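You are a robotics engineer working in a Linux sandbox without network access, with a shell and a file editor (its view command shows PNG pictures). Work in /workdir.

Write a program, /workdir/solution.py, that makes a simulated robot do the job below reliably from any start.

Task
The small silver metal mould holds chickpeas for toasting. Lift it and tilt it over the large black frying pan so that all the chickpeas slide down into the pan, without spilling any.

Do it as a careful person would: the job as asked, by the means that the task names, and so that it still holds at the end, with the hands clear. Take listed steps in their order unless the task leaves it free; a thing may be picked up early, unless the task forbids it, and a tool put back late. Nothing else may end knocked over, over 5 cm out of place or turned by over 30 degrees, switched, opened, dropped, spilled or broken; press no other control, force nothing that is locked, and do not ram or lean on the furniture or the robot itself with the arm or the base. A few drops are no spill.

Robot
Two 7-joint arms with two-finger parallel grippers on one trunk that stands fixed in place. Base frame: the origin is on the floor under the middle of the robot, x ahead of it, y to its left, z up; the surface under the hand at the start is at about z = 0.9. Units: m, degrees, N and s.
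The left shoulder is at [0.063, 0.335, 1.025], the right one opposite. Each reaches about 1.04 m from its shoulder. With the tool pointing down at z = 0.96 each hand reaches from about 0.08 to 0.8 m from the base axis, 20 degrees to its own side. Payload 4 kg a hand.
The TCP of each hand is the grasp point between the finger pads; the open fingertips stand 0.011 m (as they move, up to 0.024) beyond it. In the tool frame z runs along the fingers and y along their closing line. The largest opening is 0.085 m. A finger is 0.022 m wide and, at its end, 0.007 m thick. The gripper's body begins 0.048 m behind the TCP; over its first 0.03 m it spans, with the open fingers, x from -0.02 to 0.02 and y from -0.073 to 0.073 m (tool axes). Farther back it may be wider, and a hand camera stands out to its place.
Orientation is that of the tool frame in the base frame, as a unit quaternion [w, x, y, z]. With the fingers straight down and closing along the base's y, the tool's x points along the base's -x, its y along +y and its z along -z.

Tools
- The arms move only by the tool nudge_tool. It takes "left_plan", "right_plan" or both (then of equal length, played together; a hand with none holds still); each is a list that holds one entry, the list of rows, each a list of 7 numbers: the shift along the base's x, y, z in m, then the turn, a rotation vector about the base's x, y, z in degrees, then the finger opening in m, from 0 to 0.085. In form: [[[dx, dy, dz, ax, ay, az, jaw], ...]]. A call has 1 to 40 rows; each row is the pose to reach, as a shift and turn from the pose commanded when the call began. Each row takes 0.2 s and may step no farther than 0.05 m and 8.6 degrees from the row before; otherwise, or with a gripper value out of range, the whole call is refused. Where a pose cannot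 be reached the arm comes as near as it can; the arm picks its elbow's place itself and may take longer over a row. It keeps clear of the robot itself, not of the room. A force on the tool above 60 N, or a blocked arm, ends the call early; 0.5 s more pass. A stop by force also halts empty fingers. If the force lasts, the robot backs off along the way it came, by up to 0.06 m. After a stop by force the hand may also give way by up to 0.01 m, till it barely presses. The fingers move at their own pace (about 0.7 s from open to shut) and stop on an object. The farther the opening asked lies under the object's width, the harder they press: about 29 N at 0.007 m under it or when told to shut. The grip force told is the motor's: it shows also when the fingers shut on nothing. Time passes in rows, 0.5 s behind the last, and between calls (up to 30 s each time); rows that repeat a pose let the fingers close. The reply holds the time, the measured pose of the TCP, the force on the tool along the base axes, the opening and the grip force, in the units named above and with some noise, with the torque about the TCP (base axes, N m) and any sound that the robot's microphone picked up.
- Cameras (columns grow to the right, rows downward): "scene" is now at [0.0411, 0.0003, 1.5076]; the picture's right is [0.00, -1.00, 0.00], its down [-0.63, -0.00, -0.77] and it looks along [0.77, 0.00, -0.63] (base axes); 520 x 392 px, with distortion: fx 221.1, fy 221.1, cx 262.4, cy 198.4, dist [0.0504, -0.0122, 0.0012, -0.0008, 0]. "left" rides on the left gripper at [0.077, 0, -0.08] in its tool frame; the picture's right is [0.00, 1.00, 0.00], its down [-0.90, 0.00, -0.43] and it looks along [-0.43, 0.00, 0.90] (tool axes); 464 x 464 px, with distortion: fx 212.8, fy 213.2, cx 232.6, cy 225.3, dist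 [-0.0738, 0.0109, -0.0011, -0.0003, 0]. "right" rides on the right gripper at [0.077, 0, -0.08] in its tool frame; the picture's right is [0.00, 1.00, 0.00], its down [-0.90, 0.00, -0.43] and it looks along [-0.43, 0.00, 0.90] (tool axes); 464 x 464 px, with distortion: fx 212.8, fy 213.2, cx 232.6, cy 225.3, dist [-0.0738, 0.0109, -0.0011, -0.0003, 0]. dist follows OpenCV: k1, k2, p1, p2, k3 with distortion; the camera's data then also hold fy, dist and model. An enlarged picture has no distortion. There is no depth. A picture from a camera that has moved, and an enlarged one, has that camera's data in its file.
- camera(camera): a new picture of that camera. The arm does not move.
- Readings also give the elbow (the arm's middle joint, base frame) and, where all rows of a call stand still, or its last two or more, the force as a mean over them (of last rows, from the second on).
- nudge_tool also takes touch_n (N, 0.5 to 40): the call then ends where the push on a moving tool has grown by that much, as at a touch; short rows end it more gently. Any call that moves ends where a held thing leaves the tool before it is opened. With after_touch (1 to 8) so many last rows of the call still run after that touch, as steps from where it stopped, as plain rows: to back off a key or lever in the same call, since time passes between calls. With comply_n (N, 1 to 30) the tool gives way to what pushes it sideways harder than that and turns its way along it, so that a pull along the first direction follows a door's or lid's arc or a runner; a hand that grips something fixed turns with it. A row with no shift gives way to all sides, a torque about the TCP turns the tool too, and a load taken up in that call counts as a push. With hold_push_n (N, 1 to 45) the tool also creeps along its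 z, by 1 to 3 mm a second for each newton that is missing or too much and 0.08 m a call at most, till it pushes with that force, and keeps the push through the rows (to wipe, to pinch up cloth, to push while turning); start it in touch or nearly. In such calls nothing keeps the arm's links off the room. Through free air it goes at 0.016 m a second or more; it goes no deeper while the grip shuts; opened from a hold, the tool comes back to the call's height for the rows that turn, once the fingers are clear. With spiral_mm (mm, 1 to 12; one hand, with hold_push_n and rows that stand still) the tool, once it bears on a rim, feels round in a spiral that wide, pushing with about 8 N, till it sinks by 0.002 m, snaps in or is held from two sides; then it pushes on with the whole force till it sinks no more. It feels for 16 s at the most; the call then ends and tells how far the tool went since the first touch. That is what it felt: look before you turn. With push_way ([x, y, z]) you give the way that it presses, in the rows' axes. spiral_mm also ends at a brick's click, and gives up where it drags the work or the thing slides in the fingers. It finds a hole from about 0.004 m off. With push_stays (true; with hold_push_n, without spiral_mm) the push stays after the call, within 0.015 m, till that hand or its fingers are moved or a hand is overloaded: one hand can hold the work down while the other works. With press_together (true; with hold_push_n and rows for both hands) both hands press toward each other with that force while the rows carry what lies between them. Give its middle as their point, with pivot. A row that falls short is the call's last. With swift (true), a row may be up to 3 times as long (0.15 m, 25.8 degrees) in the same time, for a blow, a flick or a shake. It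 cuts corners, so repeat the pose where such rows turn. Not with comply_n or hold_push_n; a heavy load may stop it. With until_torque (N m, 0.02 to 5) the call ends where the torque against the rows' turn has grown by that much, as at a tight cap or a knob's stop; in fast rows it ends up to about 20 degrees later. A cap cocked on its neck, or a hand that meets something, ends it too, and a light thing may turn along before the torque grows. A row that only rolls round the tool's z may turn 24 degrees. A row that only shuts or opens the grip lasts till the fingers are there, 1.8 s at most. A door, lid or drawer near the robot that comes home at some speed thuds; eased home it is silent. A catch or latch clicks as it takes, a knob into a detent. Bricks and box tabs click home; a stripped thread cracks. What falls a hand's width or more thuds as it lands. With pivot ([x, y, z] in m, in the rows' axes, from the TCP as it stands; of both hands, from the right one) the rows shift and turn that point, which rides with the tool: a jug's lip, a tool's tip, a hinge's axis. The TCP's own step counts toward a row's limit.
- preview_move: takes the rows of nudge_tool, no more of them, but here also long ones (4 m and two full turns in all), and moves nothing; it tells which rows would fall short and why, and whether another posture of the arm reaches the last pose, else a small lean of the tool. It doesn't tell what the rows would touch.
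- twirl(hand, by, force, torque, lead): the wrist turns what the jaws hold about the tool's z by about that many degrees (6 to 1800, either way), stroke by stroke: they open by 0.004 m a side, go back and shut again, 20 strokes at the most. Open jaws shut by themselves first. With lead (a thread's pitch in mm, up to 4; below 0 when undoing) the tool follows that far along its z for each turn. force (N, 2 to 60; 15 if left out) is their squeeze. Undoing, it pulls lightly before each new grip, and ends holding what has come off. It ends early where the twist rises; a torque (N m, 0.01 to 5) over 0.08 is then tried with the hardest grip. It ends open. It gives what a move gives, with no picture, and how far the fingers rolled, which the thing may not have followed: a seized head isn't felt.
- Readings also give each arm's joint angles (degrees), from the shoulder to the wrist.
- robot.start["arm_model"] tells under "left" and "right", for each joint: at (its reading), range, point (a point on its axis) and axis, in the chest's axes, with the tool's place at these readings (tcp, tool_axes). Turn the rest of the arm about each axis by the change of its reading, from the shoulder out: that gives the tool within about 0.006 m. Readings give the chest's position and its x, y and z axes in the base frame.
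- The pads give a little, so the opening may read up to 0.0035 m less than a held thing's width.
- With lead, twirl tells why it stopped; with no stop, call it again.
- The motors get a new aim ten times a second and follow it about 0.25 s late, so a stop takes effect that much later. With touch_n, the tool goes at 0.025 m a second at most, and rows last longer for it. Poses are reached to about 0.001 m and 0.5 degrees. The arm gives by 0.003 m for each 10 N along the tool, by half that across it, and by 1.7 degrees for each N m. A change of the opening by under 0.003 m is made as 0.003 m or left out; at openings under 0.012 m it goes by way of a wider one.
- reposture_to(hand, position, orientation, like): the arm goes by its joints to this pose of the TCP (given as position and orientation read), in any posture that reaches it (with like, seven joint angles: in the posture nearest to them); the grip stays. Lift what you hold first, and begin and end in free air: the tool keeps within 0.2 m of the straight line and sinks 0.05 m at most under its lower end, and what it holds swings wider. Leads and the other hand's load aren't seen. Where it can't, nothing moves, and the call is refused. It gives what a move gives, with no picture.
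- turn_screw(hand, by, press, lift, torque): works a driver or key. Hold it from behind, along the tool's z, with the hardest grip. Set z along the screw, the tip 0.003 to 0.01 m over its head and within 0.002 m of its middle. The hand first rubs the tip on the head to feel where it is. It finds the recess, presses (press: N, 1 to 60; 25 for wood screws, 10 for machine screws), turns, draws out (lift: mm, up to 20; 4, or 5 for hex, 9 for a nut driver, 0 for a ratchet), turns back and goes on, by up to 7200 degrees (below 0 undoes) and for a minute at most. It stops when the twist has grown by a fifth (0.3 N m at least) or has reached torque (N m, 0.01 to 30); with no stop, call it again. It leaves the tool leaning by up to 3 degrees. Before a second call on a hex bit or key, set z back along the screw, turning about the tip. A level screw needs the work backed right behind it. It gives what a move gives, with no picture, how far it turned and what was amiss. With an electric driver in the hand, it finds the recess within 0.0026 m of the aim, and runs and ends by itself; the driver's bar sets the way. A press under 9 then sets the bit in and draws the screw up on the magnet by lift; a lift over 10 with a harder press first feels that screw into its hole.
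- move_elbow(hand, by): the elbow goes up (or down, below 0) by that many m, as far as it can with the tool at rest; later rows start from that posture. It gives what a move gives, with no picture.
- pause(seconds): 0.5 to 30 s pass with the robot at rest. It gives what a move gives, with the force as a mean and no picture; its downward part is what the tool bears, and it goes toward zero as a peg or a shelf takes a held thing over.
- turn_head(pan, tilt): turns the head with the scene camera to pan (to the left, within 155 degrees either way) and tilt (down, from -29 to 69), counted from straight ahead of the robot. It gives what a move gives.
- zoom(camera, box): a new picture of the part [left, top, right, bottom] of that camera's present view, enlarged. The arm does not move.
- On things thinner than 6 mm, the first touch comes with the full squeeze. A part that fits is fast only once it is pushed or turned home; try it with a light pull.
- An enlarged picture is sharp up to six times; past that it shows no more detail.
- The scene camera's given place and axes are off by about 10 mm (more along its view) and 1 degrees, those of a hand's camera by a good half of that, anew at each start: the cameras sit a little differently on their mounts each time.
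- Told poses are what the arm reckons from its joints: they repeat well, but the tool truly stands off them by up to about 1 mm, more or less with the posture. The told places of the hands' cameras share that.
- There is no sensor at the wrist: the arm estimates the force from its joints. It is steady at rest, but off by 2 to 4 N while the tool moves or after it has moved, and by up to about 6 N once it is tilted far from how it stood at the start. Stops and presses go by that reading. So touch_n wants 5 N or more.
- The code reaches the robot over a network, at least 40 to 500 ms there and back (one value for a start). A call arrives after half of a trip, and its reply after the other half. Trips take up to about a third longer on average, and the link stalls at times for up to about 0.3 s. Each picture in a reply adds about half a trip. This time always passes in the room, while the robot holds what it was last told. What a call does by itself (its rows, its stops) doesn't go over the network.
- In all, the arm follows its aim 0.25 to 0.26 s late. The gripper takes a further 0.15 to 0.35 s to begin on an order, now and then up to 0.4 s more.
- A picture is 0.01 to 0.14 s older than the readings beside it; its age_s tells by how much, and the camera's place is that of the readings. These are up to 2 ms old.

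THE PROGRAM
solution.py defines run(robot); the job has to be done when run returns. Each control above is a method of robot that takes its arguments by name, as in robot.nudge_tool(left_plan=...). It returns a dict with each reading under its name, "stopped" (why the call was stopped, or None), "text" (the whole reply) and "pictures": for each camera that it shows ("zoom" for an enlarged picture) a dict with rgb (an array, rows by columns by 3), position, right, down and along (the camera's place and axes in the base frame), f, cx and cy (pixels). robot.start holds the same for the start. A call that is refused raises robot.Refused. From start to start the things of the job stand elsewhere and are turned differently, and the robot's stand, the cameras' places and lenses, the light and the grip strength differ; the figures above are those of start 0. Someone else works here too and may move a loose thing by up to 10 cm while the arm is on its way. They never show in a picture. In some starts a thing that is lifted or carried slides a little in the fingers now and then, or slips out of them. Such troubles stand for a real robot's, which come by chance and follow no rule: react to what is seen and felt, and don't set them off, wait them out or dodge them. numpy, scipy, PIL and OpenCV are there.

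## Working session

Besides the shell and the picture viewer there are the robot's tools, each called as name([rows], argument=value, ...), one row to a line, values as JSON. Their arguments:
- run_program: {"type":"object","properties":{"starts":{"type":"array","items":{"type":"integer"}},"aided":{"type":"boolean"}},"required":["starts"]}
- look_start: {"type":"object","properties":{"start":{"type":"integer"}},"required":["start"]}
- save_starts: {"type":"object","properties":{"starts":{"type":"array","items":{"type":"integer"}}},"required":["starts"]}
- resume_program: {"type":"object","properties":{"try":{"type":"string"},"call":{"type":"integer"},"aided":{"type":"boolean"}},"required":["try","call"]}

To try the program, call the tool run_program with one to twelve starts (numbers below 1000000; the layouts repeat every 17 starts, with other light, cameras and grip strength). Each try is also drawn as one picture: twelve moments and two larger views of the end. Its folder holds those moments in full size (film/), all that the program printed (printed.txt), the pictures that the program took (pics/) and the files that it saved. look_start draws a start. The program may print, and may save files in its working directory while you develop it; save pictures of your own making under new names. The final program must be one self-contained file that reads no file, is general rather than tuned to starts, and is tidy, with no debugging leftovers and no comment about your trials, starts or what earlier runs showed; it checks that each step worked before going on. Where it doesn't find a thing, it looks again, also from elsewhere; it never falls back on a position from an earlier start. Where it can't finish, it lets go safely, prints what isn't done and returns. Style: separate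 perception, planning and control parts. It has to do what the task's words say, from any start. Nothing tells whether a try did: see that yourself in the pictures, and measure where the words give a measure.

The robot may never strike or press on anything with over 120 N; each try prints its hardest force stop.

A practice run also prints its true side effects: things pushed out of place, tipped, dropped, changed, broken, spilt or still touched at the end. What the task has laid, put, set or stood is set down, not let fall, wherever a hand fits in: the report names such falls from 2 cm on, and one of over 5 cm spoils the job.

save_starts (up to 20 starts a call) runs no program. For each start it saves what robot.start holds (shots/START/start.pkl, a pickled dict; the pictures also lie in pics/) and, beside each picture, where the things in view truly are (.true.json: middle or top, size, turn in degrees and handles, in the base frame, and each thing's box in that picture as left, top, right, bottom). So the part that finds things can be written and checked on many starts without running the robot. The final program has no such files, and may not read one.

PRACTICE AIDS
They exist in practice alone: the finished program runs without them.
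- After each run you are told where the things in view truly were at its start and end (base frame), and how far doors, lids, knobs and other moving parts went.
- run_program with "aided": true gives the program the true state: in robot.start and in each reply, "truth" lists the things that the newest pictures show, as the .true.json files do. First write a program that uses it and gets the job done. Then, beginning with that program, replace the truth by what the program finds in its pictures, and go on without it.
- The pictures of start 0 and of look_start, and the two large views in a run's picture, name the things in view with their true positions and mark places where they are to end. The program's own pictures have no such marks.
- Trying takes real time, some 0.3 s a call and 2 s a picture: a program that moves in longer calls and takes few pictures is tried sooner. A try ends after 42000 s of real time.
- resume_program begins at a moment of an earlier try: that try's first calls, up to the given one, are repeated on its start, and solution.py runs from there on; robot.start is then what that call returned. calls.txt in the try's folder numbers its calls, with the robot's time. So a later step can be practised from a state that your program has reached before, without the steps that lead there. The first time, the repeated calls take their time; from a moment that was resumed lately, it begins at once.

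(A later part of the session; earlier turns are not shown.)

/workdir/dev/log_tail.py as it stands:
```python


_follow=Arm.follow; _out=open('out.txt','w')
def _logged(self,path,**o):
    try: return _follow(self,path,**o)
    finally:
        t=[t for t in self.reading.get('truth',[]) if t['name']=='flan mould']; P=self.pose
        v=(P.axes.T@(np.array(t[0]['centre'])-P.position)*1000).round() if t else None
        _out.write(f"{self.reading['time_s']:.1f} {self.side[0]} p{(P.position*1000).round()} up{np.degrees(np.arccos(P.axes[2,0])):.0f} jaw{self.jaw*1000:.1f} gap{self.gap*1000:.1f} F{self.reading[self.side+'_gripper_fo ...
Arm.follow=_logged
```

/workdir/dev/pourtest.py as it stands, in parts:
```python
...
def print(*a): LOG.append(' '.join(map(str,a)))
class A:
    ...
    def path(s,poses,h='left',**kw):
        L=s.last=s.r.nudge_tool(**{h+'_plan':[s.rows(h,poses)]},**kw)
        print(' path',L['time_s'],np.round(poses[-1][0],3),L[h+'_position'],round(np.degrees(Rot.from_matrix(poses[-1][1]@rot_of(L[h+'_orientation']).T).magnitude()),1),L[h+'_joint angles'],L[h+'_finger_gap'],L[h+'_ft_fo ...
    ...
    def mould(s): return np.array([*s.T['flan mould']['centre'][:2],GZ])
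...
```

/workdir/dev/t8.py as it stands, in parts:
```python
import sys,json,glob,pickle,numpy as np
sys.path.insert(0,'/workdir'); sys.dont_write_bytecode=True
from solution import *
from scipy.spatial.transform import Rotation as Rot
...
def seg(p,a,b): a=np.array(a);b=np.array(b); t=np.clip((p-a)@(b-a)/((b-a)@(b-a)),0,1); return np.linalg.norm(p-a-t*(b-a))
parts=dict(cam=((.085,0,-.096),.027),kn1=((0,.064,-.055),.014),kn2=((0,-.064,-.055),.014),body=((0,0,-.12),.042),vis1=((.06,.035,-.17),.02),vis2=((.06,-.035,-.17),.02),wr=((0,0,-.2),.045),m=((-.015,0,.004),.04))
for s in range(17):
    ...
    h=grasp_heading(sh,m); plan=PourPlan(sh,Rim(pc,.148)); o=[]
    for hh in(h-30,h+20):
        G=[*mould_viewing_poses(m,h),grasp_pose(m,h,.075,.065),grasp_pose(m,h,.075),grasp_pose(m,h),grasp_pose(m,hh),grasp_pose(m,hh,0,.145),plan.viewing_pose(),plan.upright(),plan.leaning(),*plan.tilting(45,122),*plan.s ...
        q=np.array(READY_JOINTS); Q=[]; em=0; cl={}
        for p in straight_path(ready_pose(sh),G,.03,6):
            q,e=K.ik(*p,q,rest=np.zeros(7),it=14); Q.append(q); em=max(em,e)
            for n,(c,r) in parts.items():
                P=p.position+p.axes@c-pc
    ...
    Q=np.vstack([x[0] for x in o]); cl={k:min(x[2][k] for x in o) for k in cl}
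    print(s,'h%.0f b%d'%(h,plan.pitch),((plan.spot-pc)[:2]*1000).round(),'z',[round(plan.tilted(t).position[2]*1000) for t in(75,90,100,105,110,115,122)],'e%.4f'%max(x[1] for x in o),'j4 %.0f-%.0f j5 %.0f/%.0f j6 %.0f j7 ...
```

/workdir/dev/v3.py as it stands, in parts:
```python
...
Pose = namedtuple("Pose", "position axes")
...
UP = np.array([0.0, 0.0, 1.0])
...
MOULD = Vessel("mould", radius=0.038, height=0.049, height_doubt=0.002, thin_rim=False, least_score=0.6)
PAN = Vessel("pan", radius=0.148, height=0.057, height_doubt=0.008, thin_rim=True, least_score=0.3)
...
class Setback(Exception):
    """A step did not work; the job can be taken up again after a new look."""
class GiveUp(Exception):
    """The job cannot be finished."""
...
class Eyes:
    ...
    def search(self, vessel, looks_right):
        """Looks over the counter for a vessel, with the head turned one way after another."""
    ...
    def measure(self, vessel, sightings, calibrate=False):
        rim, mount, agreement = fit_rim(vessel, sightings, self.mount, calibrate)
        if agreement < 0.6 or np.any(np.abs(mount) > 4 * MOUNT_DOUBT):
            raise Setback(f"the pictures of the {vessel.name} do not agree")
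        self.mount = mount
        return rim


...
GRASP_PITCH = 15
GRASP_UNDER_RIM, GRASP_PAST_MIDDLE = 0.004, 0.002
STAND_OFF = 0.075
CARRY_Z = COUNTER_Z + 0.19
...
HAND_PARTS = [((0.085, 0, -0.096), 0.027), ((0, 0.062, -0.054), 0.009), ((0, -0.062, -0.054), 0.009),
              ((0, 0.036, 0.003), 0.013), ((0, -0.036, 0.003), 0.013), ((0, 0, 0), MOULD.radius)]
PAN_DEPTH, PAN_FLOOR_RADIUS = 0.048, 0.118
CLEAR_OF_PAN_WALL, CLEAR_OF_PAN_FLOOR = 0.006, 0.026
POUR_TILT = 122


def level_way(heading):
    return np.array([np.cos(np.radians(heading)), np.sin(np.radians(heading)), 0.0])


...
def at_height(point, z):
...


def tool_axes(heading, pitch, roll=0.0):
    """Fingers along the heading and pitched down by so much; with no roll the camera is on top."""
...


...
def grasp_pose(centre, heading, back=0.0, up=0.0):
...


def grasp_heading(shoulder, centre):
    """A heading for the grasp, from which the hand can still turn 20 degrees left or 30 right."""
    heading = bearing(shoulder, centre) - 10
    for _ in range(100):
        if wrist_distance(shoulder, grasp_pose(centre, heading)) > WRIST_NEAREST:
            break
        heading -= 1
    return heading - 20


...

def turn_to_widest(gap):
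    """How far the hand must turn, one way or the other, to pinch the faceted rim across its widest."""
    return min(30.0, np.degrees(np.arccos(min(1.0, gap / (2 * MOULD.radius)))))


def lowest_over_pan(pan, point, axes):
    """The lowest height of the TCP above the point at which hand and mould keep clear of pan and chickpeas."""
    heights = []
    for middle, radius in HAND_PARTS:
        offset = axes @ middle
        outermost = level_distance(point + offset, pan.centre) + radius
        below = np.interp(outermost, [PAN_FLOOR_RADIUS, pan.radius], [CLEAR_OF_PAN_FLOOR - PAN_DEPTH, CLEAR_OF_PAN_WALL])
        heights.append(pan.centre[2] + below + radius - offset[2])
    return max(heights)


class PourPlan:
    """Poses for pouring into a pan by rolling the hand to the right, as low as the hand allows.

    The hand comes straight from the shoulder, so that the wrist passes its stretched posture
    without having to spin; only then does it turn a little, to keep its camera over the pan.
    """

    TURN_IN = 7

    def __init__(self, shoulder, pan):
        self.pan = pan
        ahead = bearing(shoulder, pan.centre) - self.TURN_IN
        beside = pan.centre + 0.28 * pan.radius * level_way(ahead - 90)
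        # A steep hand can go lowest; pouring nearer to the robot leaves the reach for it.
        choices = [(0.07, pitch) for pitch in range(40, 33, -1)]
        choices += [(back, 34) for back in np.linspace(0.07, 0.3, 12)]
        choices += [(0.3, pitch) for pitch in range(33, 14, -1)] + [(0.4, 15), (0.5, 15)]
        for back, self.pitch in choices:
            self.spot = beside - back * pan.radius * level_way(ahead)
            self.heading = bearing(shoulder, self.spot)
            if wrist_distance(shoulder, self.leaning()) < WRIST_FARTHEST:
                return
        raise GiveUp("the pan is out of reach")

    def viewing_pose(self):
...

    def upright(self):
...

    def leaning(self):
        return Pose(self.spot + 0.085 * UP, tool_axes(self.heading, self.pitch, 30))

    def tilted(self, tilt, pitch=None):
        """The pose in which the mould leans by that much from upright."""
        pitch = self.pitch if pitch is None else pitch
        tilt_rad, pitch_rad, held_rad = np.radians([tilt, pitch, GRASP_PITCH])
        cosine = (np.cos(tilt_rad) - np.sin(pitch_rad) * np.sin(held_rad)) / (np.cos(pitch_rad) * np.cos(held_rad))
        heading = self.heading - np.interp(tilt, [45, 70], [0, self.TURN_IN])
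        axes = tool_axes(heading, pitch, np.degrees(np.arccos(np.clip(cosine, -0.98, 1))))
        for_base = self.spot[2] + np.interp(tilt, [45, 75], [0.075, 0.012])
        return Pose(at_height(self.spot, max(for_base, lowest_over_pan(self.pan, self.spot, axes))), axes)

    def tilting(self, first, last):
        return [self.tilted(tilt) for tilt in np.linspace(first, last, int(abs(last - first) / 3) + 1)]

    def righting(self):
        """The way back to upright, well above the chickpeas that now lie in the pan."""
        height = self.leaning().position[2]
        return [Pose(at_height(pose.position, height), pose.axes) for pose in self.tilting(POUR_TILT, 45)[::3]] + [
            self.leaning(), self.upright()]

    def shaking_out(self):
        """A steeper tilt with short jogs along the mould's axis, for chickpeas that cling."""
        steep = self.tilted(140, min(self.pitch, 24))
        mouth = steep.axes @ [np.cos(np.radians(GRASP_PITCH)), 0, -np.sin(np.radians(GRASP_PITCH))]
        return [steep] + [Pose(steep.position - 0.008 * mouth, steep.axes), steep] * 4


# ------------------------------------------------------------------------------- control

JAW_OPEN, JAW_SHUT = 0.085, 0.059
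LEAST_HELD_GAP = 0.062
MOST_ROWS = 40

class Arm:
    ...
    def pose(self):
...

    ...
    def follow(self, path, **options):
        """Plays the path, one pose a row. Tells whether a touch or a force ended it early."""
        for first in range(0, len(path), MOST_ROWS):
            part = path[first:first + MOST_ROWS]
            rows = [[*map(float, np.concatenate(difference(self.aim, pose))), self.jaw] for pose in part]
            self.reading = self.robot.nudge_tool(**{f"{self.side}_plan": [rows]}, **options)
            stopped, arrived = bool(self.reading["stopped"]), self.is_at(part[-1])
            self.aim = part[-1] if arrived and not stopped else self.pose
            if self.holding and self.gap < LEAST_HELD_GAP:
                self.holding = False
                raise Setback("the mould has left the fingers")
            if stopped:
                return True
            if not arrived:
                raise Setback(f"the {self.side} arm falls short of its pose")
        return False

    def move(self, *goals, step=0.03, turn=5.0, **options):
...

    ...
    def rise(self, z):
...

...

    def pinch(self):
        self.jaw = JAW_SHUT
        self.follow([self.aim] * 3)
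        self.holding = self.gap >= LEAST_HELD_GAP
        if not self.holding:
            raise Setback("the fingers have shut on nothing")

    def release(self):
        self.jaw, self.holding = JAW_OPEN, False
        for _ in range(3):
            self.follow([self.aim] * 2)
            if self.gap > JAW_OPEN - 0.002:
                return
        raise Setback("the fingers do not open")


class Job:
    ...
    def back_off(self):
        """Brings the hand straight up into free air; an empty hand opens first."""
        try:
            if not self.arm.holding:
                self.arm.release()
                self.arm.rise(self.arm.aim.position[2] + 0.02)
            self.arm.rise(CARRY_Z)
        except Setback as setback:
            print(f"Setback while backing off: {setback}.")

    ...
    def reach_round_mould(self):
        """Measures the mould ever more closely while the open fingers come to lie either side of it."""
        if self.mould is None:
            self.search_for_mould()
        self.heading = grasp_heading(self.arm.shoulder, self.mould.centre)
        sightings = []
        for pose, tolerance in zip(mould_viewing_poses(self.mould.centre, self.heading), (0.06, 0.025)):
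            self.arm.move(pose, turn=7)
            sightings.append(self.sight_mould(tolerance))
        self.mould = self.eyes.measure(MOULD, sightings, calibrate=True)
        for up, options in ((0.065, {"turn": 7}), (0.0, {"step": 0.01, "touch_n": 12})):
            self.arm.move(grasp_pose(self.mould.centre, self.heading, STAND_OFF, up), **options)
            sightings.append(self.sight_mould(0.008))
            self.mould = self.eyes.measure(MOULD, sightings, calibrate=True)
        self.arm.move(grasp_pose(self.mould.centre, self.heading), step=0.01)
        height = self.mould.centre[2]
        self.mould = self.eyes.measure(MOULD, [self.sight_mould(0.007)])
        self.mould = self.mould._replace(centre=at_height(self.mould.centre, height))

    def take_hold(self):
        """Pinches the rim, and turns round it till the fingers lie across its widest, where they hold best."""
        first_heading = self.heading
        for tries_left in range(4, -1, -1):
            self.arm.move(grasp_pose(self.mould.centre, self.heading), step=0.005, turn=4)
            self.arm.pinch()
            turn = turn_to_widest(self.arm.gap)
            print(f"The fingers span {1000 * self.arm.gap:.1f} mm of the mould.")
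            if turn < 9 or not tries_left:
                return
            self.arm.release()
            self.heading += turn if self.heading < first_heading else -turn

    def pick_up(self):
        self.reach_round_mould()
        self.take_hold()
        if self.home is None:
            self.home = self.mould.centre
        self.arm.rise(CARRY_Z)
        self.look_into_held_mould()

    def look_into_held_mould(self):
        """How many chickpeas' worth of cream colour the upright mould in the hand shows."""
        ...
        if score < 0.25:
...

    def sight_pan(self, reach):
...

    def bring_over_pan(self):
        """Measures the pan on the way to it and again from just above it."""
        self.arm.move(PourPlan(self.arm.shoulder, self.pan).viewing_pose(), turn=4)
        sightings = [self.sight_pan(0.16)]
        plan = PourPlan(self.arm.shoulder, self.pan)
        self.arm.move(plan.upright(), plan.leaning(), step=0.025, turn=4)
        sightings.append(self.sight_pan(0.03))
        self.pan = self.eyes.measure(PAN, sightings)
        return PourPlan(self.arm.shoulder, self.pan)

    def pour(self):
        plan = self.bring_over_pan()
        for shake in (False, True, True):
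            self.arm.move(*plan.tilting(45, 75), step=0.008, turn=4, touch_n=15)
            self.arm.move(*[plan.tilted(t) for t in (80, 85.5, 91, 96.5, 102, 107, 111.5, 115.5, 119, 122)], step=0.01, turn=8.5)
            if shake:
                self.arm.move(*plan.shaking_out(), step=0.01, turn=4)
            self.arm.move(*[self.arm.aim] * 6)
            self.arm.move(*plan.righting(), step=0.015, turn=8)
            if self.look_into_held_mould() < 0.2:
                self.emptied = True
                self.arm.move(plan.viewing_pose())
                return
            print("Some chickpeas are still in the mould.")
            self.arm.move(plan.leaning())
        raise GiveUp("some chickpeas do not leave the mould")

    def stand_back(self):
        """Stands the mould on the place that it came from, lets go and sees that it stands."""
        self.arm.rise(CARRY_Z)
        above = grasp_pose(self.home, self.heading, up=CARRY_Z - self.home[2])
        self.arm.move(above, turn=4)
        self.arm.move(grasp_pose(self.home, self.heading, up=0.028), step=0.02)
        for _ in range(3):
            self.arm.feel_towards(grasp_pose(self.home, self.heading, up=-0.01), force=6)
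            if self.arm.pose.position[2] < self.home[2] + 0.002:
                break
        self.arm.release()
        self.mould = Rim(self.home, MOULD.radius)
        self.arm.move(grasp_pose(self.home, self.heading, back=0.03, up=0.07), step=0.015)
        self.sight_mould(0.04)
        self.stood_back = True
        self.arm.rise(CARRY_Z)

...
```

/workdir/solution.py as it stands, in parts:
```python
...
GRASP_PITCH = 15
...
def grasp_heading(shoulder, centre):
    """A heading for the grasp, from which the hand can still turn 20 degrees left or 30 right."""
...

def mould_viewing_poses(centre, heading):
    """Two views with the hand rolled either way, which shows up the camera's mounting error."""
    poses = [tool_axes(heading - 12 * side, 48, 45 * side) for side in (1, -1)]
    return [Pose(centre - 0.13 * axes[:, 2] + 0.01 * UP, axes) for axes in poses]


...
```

View /tmp/b.png

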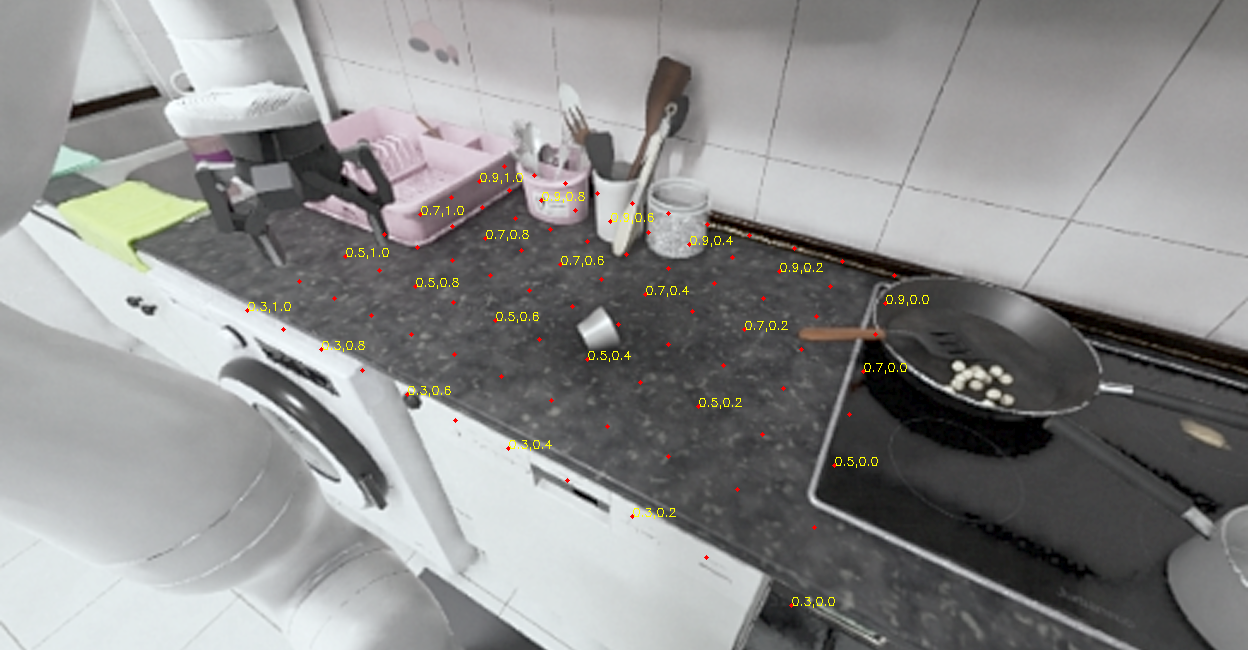

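```bash
cd /workdir; python - <<'E'
s=open('dev/v3.py').read()
def rep(a,b,n=1):
    global s
    assert s.count(a)>=1,a
    s=s.replace(a,b)
def cut(a,b,new):
    global s
    i=s.index(a); j=s.index(b,i); s=s[:i]+new+s[j:]
rep('GRASP_UNDER_RIM, GRASP_PAST_MIDDLE = 0.004, 0.002','''GRASP_UNDER_RIM, GRASP_PAST_MIDDLE = 0.019, 0.002
# The mould is six-sided; these are its widths where the pads meet it.
ACROSS_FLATS, ACROSS_CORNERS = 0.064, 0.0728''')
rep('((0, 0, 0), MOULD.radius)]','((0.02, 0, -0.003), MOULD.radius)]')
rep('POUR_TILT = 122\n','')
rep('can still turn 20 degrees left or 30 right','can still turn well to either side')
cut('def turn_to_widest','def lowest_over_pan','''def heading_for_flats(pinches):
    """The heading at which the pads lie on two flats, as best fits the (heading, gap) pinches so far."""
    headings, gaps = np.transpose(pinches)
    options = headings[0] + np.arange(-36, 24, 0.5)
    off_corner = (headings - options[:, None]) % 60 - 30
    misfit = (ACROSS_CORNERS * np.cos(np.radians(off_corner)) - gaps) ** 2
    return options[np.argmin(misfit @ 3.0 ** np.arange(len(gaps)))]


''')
rep('0.28 * pan.radius * level_way(ahead - 90)','0.19 * pan.radius * level_way(ahead - 90)')
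rep('    TURN_IN = 7\n','    TURN_IN = 7\n    LEANING_ROLL, BRINK_ROLL, POURING_ROLL = 30, 73, 142\n')
rep('choices = [(0.07, pitch) for','choices = [(0.04, pitch) for'); rep('np.linspace(0.07, 0.3, 12)','np.linspace(0.04, 0.3, 12)')
cut('    def leaning(self):','# ------------------------------------------------------------------------------- control','''    def leaning(self):
        return Pose(self.spot + 0.085 * UP, tool_axes(self.heading, self.pitch, self.LEANING_ROLL))

    def rolled(self, roll, pitch=None):
        turn_in = np.interp(roll, [38, self.BRINK_ROLL], [0, self.TURN_IN])
        axes = tool_axes(self.heading - turn_in, pitch or self.pitch, roll)
        for_base = self.spot[2] + np.interp(roll, [38, self.BRINK_ROLL], [0.075, 0.014])
        return Pose(at_height(self.spot, max(for_base, lowest_over_pan(self.pan, self.spot, axes))), axes)

    def lowering(self):
        """The way down into the pan, to the tilt at which the chickpeas still just stay in."""
        return [self.rolled(roll) for roll in np.linspace(38, self.BRINK_ROLL, 8)]

    def tipping(self):
        """One brisk turn, in which the chickpeas slide out together instead of falling on one another."""
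        return [self.rolled(roll) for roll in np.linspace(self.BRINK_ROLL, self.POURING_ROLL, 4)[1:]]

    def righting(self):
        """The way back to upright, well above the chickpeas that now lie in the pan."""
        poses = [self.rolled(roll) for roll in (self.POURING_ROLL, self.BRINK_ROLL, 38)]
        return [Pose(self.leaning().position, pose.axes) for pose in poses] + [self.leaning(), self.upright()]

    def shaking_out(self):
        """A steeper tilt with short jogs along the mould's axis, for chickpeas that cling."""
        steep = self.rolled(155, min(self.pitch, 24))
        return [steep] + [Pose(steep.position - 0.008 * steep.axes[:, 0], steep.axes), steep] * 4


''')
cut('JAW_OPEN, JAW_SHUT','MOST_ROWS','''JAW_OPEN, JAW_LOOSE, JAW_CARRYING, JAW_POURING = 0.085, 0.062, 0.054, 0.044
''')
rep('''            if self.holding and self.gap < LEAST_HELD_GAP:
                self.holding = False
                raise Setback("the mould has left the fingers")
''','')
cut('    def pinch(self):','    def release(self):','''    def set_jaw(self, opening):
        self.jaw = opening
        self.follow([self.aim] * 3)

    def check_hold(self):
        self.holding = self.gap > self.jaw + 0.0015
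        if not self.holding:
            raise Setback("the mould is not between the fingers")

    def pinch(self, opening):
        self.set_jaw(opening)
        self.check_hold()

    def keep_hold(self):
        """Lets an upright mould that has crept up between the fingers sink back, and grips it anew."""
        if self.gap < JAW_LOOSE - 0.0015:
            print("The mould has slid in the fingers; seating it again.")
            self.set_jaw(JAW_LOOSE)
            self.pinch(JAW_CARRYING)

    def carry(self, *goals, **limits):
        """Moves the upright mould, and sees to the hold after each leg."""
        for goal in goals:
            try:
                self.move(goal, **limits)
            finally:
                self.keep_hold()

''')
cut('    def take_hold(self):','    def pick_up(self):','''    def take_hold(self):
        """Pinches the mould under its rim, and turns round it till the pads lie on two of its flats."""
        pinches = []
        for tries_left in range(5, -1, -1):
            self.arm.move(grasp_pose(self.mould.centre, self.heading), step=0.005, turn=4)
            self.arm.pinch(JAW_CARRYING)
            print(f"The fingers span {1000 * self.arm.gap:.1f} mm of the mould.")
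            if self.arm.gap < ACROSS_FLATS + 0.0012 or not tries_left:
                return
            pinches.append((self.heading, self.arm.gap))
            self.arm.release()
            self.heading = heading_for_flats(pinches)

''')
rep('''        self.arm.rise(CARRY_Z)
        self.look_into_held_mould()''','''        self.arm.carry(Pose(at_height(self.arm.aim.position, CARRY_Z), self.arm.aim.axes), step=0.02)
        self.look_into_held_mould()''')
cut('    def bring_over_pan(self):','    def stand_back(self):','''    def bring_over_pan(self):
        """Finds the pan anew, and measures it on the way to it and again from just above it."""
        self.pan, _ = self.eyes.search(PAN, is_dark_within)
        self.arm.carry(PourPlan(self.arm.shoulder, self.pan).viewing_pose(), turn=4)
        sightings = [self.sight_pan(0.05)]
        plan = PourPlan(self.arm.shoulder, self.pan)
        self.arm.carry(plan.upright(), step=0.025)
        self.arm.move(plan.leaning(), turn=5)
        sightings.append(self.sight_pan(0.03))
        self.pan = self.eyes.measure(PAN, sightings)
        return PourPlan(self.arm.shoulder, self.pan)

    def pour(self):
        plan = self.bring_over_pan()
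        for shake in (False, True, True):
            self.arm.pinch(JAW_POURING)
            self.arm.move(*plan.lowering(), step=0.01, turn=5.5, touch_n=15)
            self.arm.move(*plan.tipping(), *plan.tipping()[-1:] * 5, turn=25, swift=True)
            if shake:
                self.arm.move(*plan.shaking_out(), step=0.01, turn=4)
            self.arm.check_hold()
            self.arm.move(*plan.righting(), step=0.015, turn=8)
            self.arm.check_hold()
            self.arm.keep_hold()
            self.arm.pinch(JAW_CARRYING)
            if self.look_into_held_mould() < 0.2:
                self.emptied = True
                self.arm.carry(plan.viewing_pose())
                return
            print("Some chickpeas are still in the mould.")
            self.arm.move(plan.leaning())
        raise GiveUp("some chickpeas do not leave the mould")

''')
rep('''        above = grasp_pose(self.home, self.heading, up=CARRY_Z - self.home[2])
        self.arm.move(above, turn=4)
        self.arm.move(grasp_pose(self.home, self.heading, up=0.028), step=0.02)
''','''        self.arm.carry(grasp_pose(self.home, self.heading, up=CARRY_Z - self.home[2]), turn=4)
        self.arm.carry(grasp_pose(self.home, self.heading, up=0.025), step=0.02)
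''')
rep('< self.home[2] + 0.002:','< self.home[2] - GRASP_UNDER_RIM + 0.006:')
rep('back=0.03, up=0.07)','back=0.03, up=0.085)')
rep('((0.065, {"turn": 7})','((0.08, {"turn": 7})')
open('dev/v5.py','w').write(s)
t=open('dev/log_tail.py').read()
t=t.replace("""t{t[0]['tilt'] if t else None} ""","""t{t[0]['tilt'] if t else None} y{(np.degrees(np.arctan2(P.axes[1,2],P.axes[0,2]))-t[0]['yaw']+30)%60-30 if t else 0:.0f} """)
open('dev/log_tail.py','w').write(t)
t=open('dev/t8.py').read()
t=t.replace("sys.path.insert(0,'/workdir'); ","").replace("from solution import *","exec(open(sys.argv[1]).read())").replace("for hh in(h-30,h+20)","for hh in(h-36,h+24)")
t=t.replace("*plan.tilting(45,122),*plan.shaking_out()[:2],*plan.tilting(122,45),plan.leaning(),plan.upright()","*plan.lowering(),*plan.tipping(),*plan.shaking_out()[:2],*plan.righting()").replace("m=((-.015,0,.004),.04)","m=((.005,0,0),.04)")
t=t.replace("[round(plan.tilted(t).position[2]*1000) for t in(75,90,100,105,110,115,122)]","[round(plan.rolled(t).position[2]*1000) for t in(73,96,119,142)]")
open('dev/t8.py','w').write(t)
E
cd dev; python -B t8.py v5.py
```

```text
2.220446049250313e-16
0 h-68 b36 [-23. -18.] z [978, 979, 979, 988] e0.0070 j4 26-139 j5 -19/145 j6 -116 j7 -105/175 rim:cam6 turn:kn19 sauce:cam42
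1 h-51 b40 [-22. -18.] z [976, 977, 978, 983] e0.0036 j4 50-142 j5 -20/142 j6 -113 j7 -111/175 rim:cam7 turn:kn113 sauce:cam43
2 h-50 b40 [-23. -17.] z [976, 977, 978, 983] e0.0040 j4 39-140 j5 -18/140 j6 -110 j7 -118/175 rim:cam7 turn:kn111 sauce:cam46
3 h-84 b36 [-23. -18.] z [978, 979, 979, 988] e0.0070 j4 26-139 j5 -19/145 j6 -115 j7 -106/175 rim:cam6 turn:kn19 sauce:cam42
4 h-77 b39 [-24. -16.] z [977, 978, 979, 983] e0.0060 j4 25-143 j5 -20/134 j6 -93 j7 -143/175 rim:cam7 turn:kn18 sauce:cam49
5 h-60 b40 [-23. -17.] z [976, 977, 978, 983] e0.0040 j4 39-139 j5 -18/142 j6 -113 j7 -112/175 rim:cam7 turn:kn111 sauce:cam46
6 h-61 b40 [-24. -16.] z [976, 977, 978, 983] e0.0031 j4 54-141 j5 -22/135 j6 -99 j7 -135/175 rim:cam7 turn:kn19 sauce:cam48
7 h-44 b40 [-23. -17.] z [976, 977, 978, 983] e0.0040 j4 39-132 j5 -18/137 j6 -86 j7 -162/175 rim:cam7 turn:kn111 sauce:cam46
8 h-111 b40 [-23. -17.] z [976, 977, 978, 983] e0.0031 j4 63-139 j5 -22/149 j6 -117 j7 -96/175 rim:cam7 turn:kn111 sauce:cam45
9 h-70 b40 [-22. -18.] z [976, 977, 978, 983] e0.0040 j4 50-144 j5 -20/149 j6 -117 j7 -97/175 rim:cam7 turn:kn113 sauce:cam43
10 h-38 b36 [-23. -18.] z [978, 979, 979, 988] e0.0070 j4 26-126 j5 -19/141 j6 -87 j7 -167/175 rim:cam6 turn:kn19 sauce:cam42
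11 h-50 b40 [-23. -17.] z [976, 977, 978, 983] e0.0040 j4 39-141 j5 -18/134 j6 -87 j7 -155/175 rim:cam7 turn:kn111 sauce:cam46
12 h-98 b40 [-23. -17.] z [976, 977, 978, 983] e0.0040 j4 39-139 j5 -18/149 j6 -117 j7 -96/175 rim:cam7 turn:kn111 sauce:cam46
13 h-92 b39 [-24. -16.] z [977, 978, 979, 983] e0.0060 j4 25-139 j5 -20/151 j6 -117 j7 -94/175 rim:cam7 turn:kn18 sauce:cam49
14 h-47 b34 [-39.  -2.] z [978, 979, 979, 992] e0.0083 j4 27-137 j5 -20/135 j6 -87 j7 -158/175 rim:cam8 turn:kn15 sauce:cam43
15 h-33 b40 [-23. -17.] z [976, 977, 978, 983] e0.0040 j4 39-134 j5 -18/136 j6 -86 j7 -160/175 rim:cam7 turn:kn111 sauce:cam46
16 h-32 b36 [-23. -18.] z [978, 979, 979, 988] e0.0070 j4 26-138 j5 -19/134 j6 -87 j7 -157/175 rim:cam6 turn:kn19 sauce:cam42
```

```bash
cd /workdir/dev; sed -i 's/0.19 \* pan.radius \* level_way(ahead - 90)/0.23 * pan.radius * level_way(ahead - 90)/' v5.py; python - <<'E'
t=open('t8.py').read()
t=t.replace("Q.append(q); em=max(em,e)","Q.append(q); em=max(em,e)\n            if e>.002 and s in(0,8,14): print('   ',s,round(hh-h),p.position.round(3),round(np.degrees(np.arccos(p.axes[2,0]))),q.round(),round(e,4))")
open('t8b.py','w').write(t)
E
python -B t8b.py v5.py | grep -E '^(    |0|8|14)' | cut -c1-190
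```

```text
    0 -36 [ 0.825 -0.207  1.01 ] 140 [ 29.  60.  -9.  46. -15.  14. 175.] 0.0064
    0 -36 [ 0.825 -0.207  1.021] 146 [ 25.  60. -18.  50.  -4.   7. 175.] 0.0056
    0 -36 [ 0.83  -0.207  1.028] 146 [ 25.  60. -18.  48.  -4.   9. 175.] 0.0069
    0 24 [ 0.825 -0.207  1.01 ] 140 [ 29.  60.  -9.  46. -15.  14. 175.] 0.0064
    0 24 [ 0.825 -0.207  1.021] 146 [ 25.  60. -18.  50.  -4.   7. 175.] 0.0056
    0 24 [ 0.83  -0.207  1.028] 146 [ 25.  60. -18.  48.  -4.   9. 175.] 0.0069
0 h-68 b36 [-27. -22.] z [978, 979, 979, 988] e0.0069 j4 27-139 j5 -19/145 j6 -116 j7 -105/175 rim:cam6 turn:kn113 sauce:cam37
    8 -36 [0.328 0.141 1.075] 15 [   2.   40.   -0.   88.  140. -117.  -32.] 0.0024
    8 -36 [ 0.725 -0.157  0.993] 132 [ 29.  46.  -8.  72. -21.  10. 175.] 0.0031
    8 24 [ 0.725 -0.157  0.993] 132 [ 29.  46.  -8.  72. -21.  10. 175.] 0.0031
8 h-111 b40 [-27. -22.] z [976, 977, 978, 983] e0.0031 j4 63-139 j5 -22/149 j6 -117 j7 -96/175 rim:cam7 turn:kn114 sauce:cam40
    14 -36 [ 0.812 -0.244  1.012] 141 [ 32.  62.  -9.  42. -15.  15. 175.] 0.0071
    14 -36 [ 0.812 -0.244  1.021] 146 [ 28.  61. -17.  46.  -5.   9. 175.] 0.0076
    14 -36 [ 0.816 -0.244  1.028] 146 [ 29.  62. -17.  44.  -5.  11. 175.] 0.0088
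    14 24 [ 0.812 -0.244  1.012] 141 [ 32.  62.  -9.  42. -15.  15. 175.] 0.0071
    14 24 [ 0.812 -0.244  1.021] 146 [ 28.  61. -17.  46.  -5.   9. 175.] 0.0076
    14 24 [ 0.816 -0.244  1.028] 146 [ 29.  62. -17.  44.  -5.  11. 175.] 0.0088
14 h-47 b34 [-40.  -9.] z [978, 979, 979, 992] e0.0088 j4 25-137 j5 -20/135 j6 -87 j7 -158/175 rim:cam7 turn:kn19 sauce:cam38
```

```bash
cd /workdir/dev; python - <<'E'
s=open('v5.py').read()
def rep(a,b):
    global s
    assert a in s,a
    s=s.replace(a,b)
rep('self.rolled(155, min(self.pitch, 24))','self.rolled(self.POURING_ROLL + 4, min(self.pitch, 22))')
rep('''        self.arm.carry(Pose(at_height(self.arm.aim.position, CARRY_Z), self.arm.aim.axes), step=0.02)
''','''        self.arm.move(grasp_pose(self.mould.centre, self.heading, up=0.02), step=0.01)
        self.arm.carry(carrying_pose(self.arm.shoulder, self.mould.centre), step=0.02)
''')
rep('''def mould_viewing_poses(''','''def carrying_pose(shoulder, centre):
    return Pose(at_height(centre, CARRY_Z), tool_axes(grasp_heading(shoulder, centre), GRASP_PITCH))


def mould_viewing_poses(''')
rep('''        self.arm.carry(grasp_pose(self.home, self.heading, up=CARRY_Z - self.home[2]), turn=4)
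''','''        self.heading = grasp_heading(self.arm.shoulder, self.home)
        self.arm.carry(carrying_pose(self.arm.shoulder, self.home), turn=4)
''')
open('v5.py','w').write(s)
t=open('t8.py').read()
t=t.replace("grasp_pose(m,hh,0,.145)","grasp_pose(m,hh,0,.02),carrying_pose(sh,m)").replace("grasp_pose(m,hh,0,.14),grasp_pose(m,hh),grasp_pose(m,hh,.03,.07)","carrying_pose(sh,m),grasp_pose(m,h),grasp_pose(m,h,.03,.085)")
open('t8.py','w').write(t)
E
python -B t8.py v5.py | cut -c1-150; cd ..; cat dev/v5.py dev/log_tail.py > solution.py
```

```text
2.220446049250313e-16
0 h-68 b36 [-27. -22.] z [978, 979, 979, 988] e0.0054 j4 27-139 j5 -21/145 j6 -105 j7 -105/175 rim:cam6 turn:kn113 sauce:cam37
1 h-51 b40 [-26. -23.] z [976, 977, 978, 983] e0.0032 j4 50-139 j5 -22/142 j6 -104 j7 -111/175 rim:cam6 turn:kn116 sauce:cam38
2 h-50 b40 [-27. -21.] z [976, 977, 978, 983] e0.0038 j4 39-139 j5 -22/140 j6 -102 j7 -118/175 rim:cam6 turn:kn114 sauce:cam40
3 h-84 b36 [-27. -22.] z [978, 979, 979, 988] e0.0054 j4 27-139 j5 -21/145 j6 -105 j7 -106/175 rim:cam6 turn:kn113 sauce:cam37
4 h-77 b39 [-28. -20.] z [977, 978, 979, 983] e0.0048 j4 26-138 j5 -20/134 j6 -88 j7 -143/175 rim:cam6 turn:kn111 sauce:cam43
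5 h-60 b40 [-27. -21.] z [976, 977, 978, 983] e0.0038 j4 39-139 j5 -22/142 j6 -104 j7 -112/175 rim:cam6 turn:kn114 sauce:cam40
6 h-61 b40 [-28. -20.] z [976, 977, 978, 983] e0.0025 j4 54-138 j5 -23/135 j6 -93 j7 -135/175 rim:cam6 turn:kn112 sauce:cam43
7 h-44 b40 [-27. -21.] z [976, 977, 978, 983] e0.0038 j4 39-124 j5 -22/137 j6 -83 j7 -162/175 rim:cam6 turn:kn114 sauce:cam40
8 h-111 b40 [-27. -22.] z [976, 977, 978, 983] e0.0032 j4 63-139 j5 -22/149 j6 -105 j7 -96/175 rim:cam6 turn:kn114 sauce:cam40
9 h-70 b40 [-26. -23.] z [976, 977, 978, 983] e0.0032 j4 50-138 j5 -22/149 j6 -105 j7 -97/175 rim:cam6 turn:kn116 sauce:cam38
10 h-38 b36 [-27. -22.] z [978, 979, 979, 988] e0.0054 j4 27-117 j5 -21/141 j6 -83 j7 -167/175 rim:cam6 turn:kn113 sauce:cam37
11 h-50 b40 [-27. -21.] z [976, 977, 978, 983] e0.0038 j4 39-136 j5 -22/134 j6 -83 j7 -155/175 rim:cam6 turn:kn114 sauce:cam40
12 h-98 b40 [-27. -21.] z [976, 977, 978, 983] e0.0038 j4 39-139 j5 -22/149 j6 -105 j7 -96/175 rim:cam6 turn:kn114 sauce:cam40
13 h-92 b39 [-28. -20.] z [977, 978, 979, 983] e0.0048 j4 26-139 j5 -20/151 j6 -105 j7 -94/175 rim:cam6 turn:kn111 sauce:cam43
14 h-47 b34 [-40.  -9.] z [978, 979, 979, 992] e0.0058 j4 25-132 j5 -21/135 j6 -83 j7 -158/175 rim:cam8 turn:kn19 sauce:cam38
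15 h-33 b40 [-27. -21.] z [976, 977, 978, 983] e0.0038 j4 39-128 j5 -22/136 j6 -83 j7 -160/175 rim:cam6 turn:kn114 sauce:cam40
16 h-32 b36 [-27. -22.] z [978, 979, 979, 988] e0.0054 j4 27-134 j5 -21/134 j6 -83 j7 -157/175 rim:cam6 turn:kn113 sauce:cam37
```

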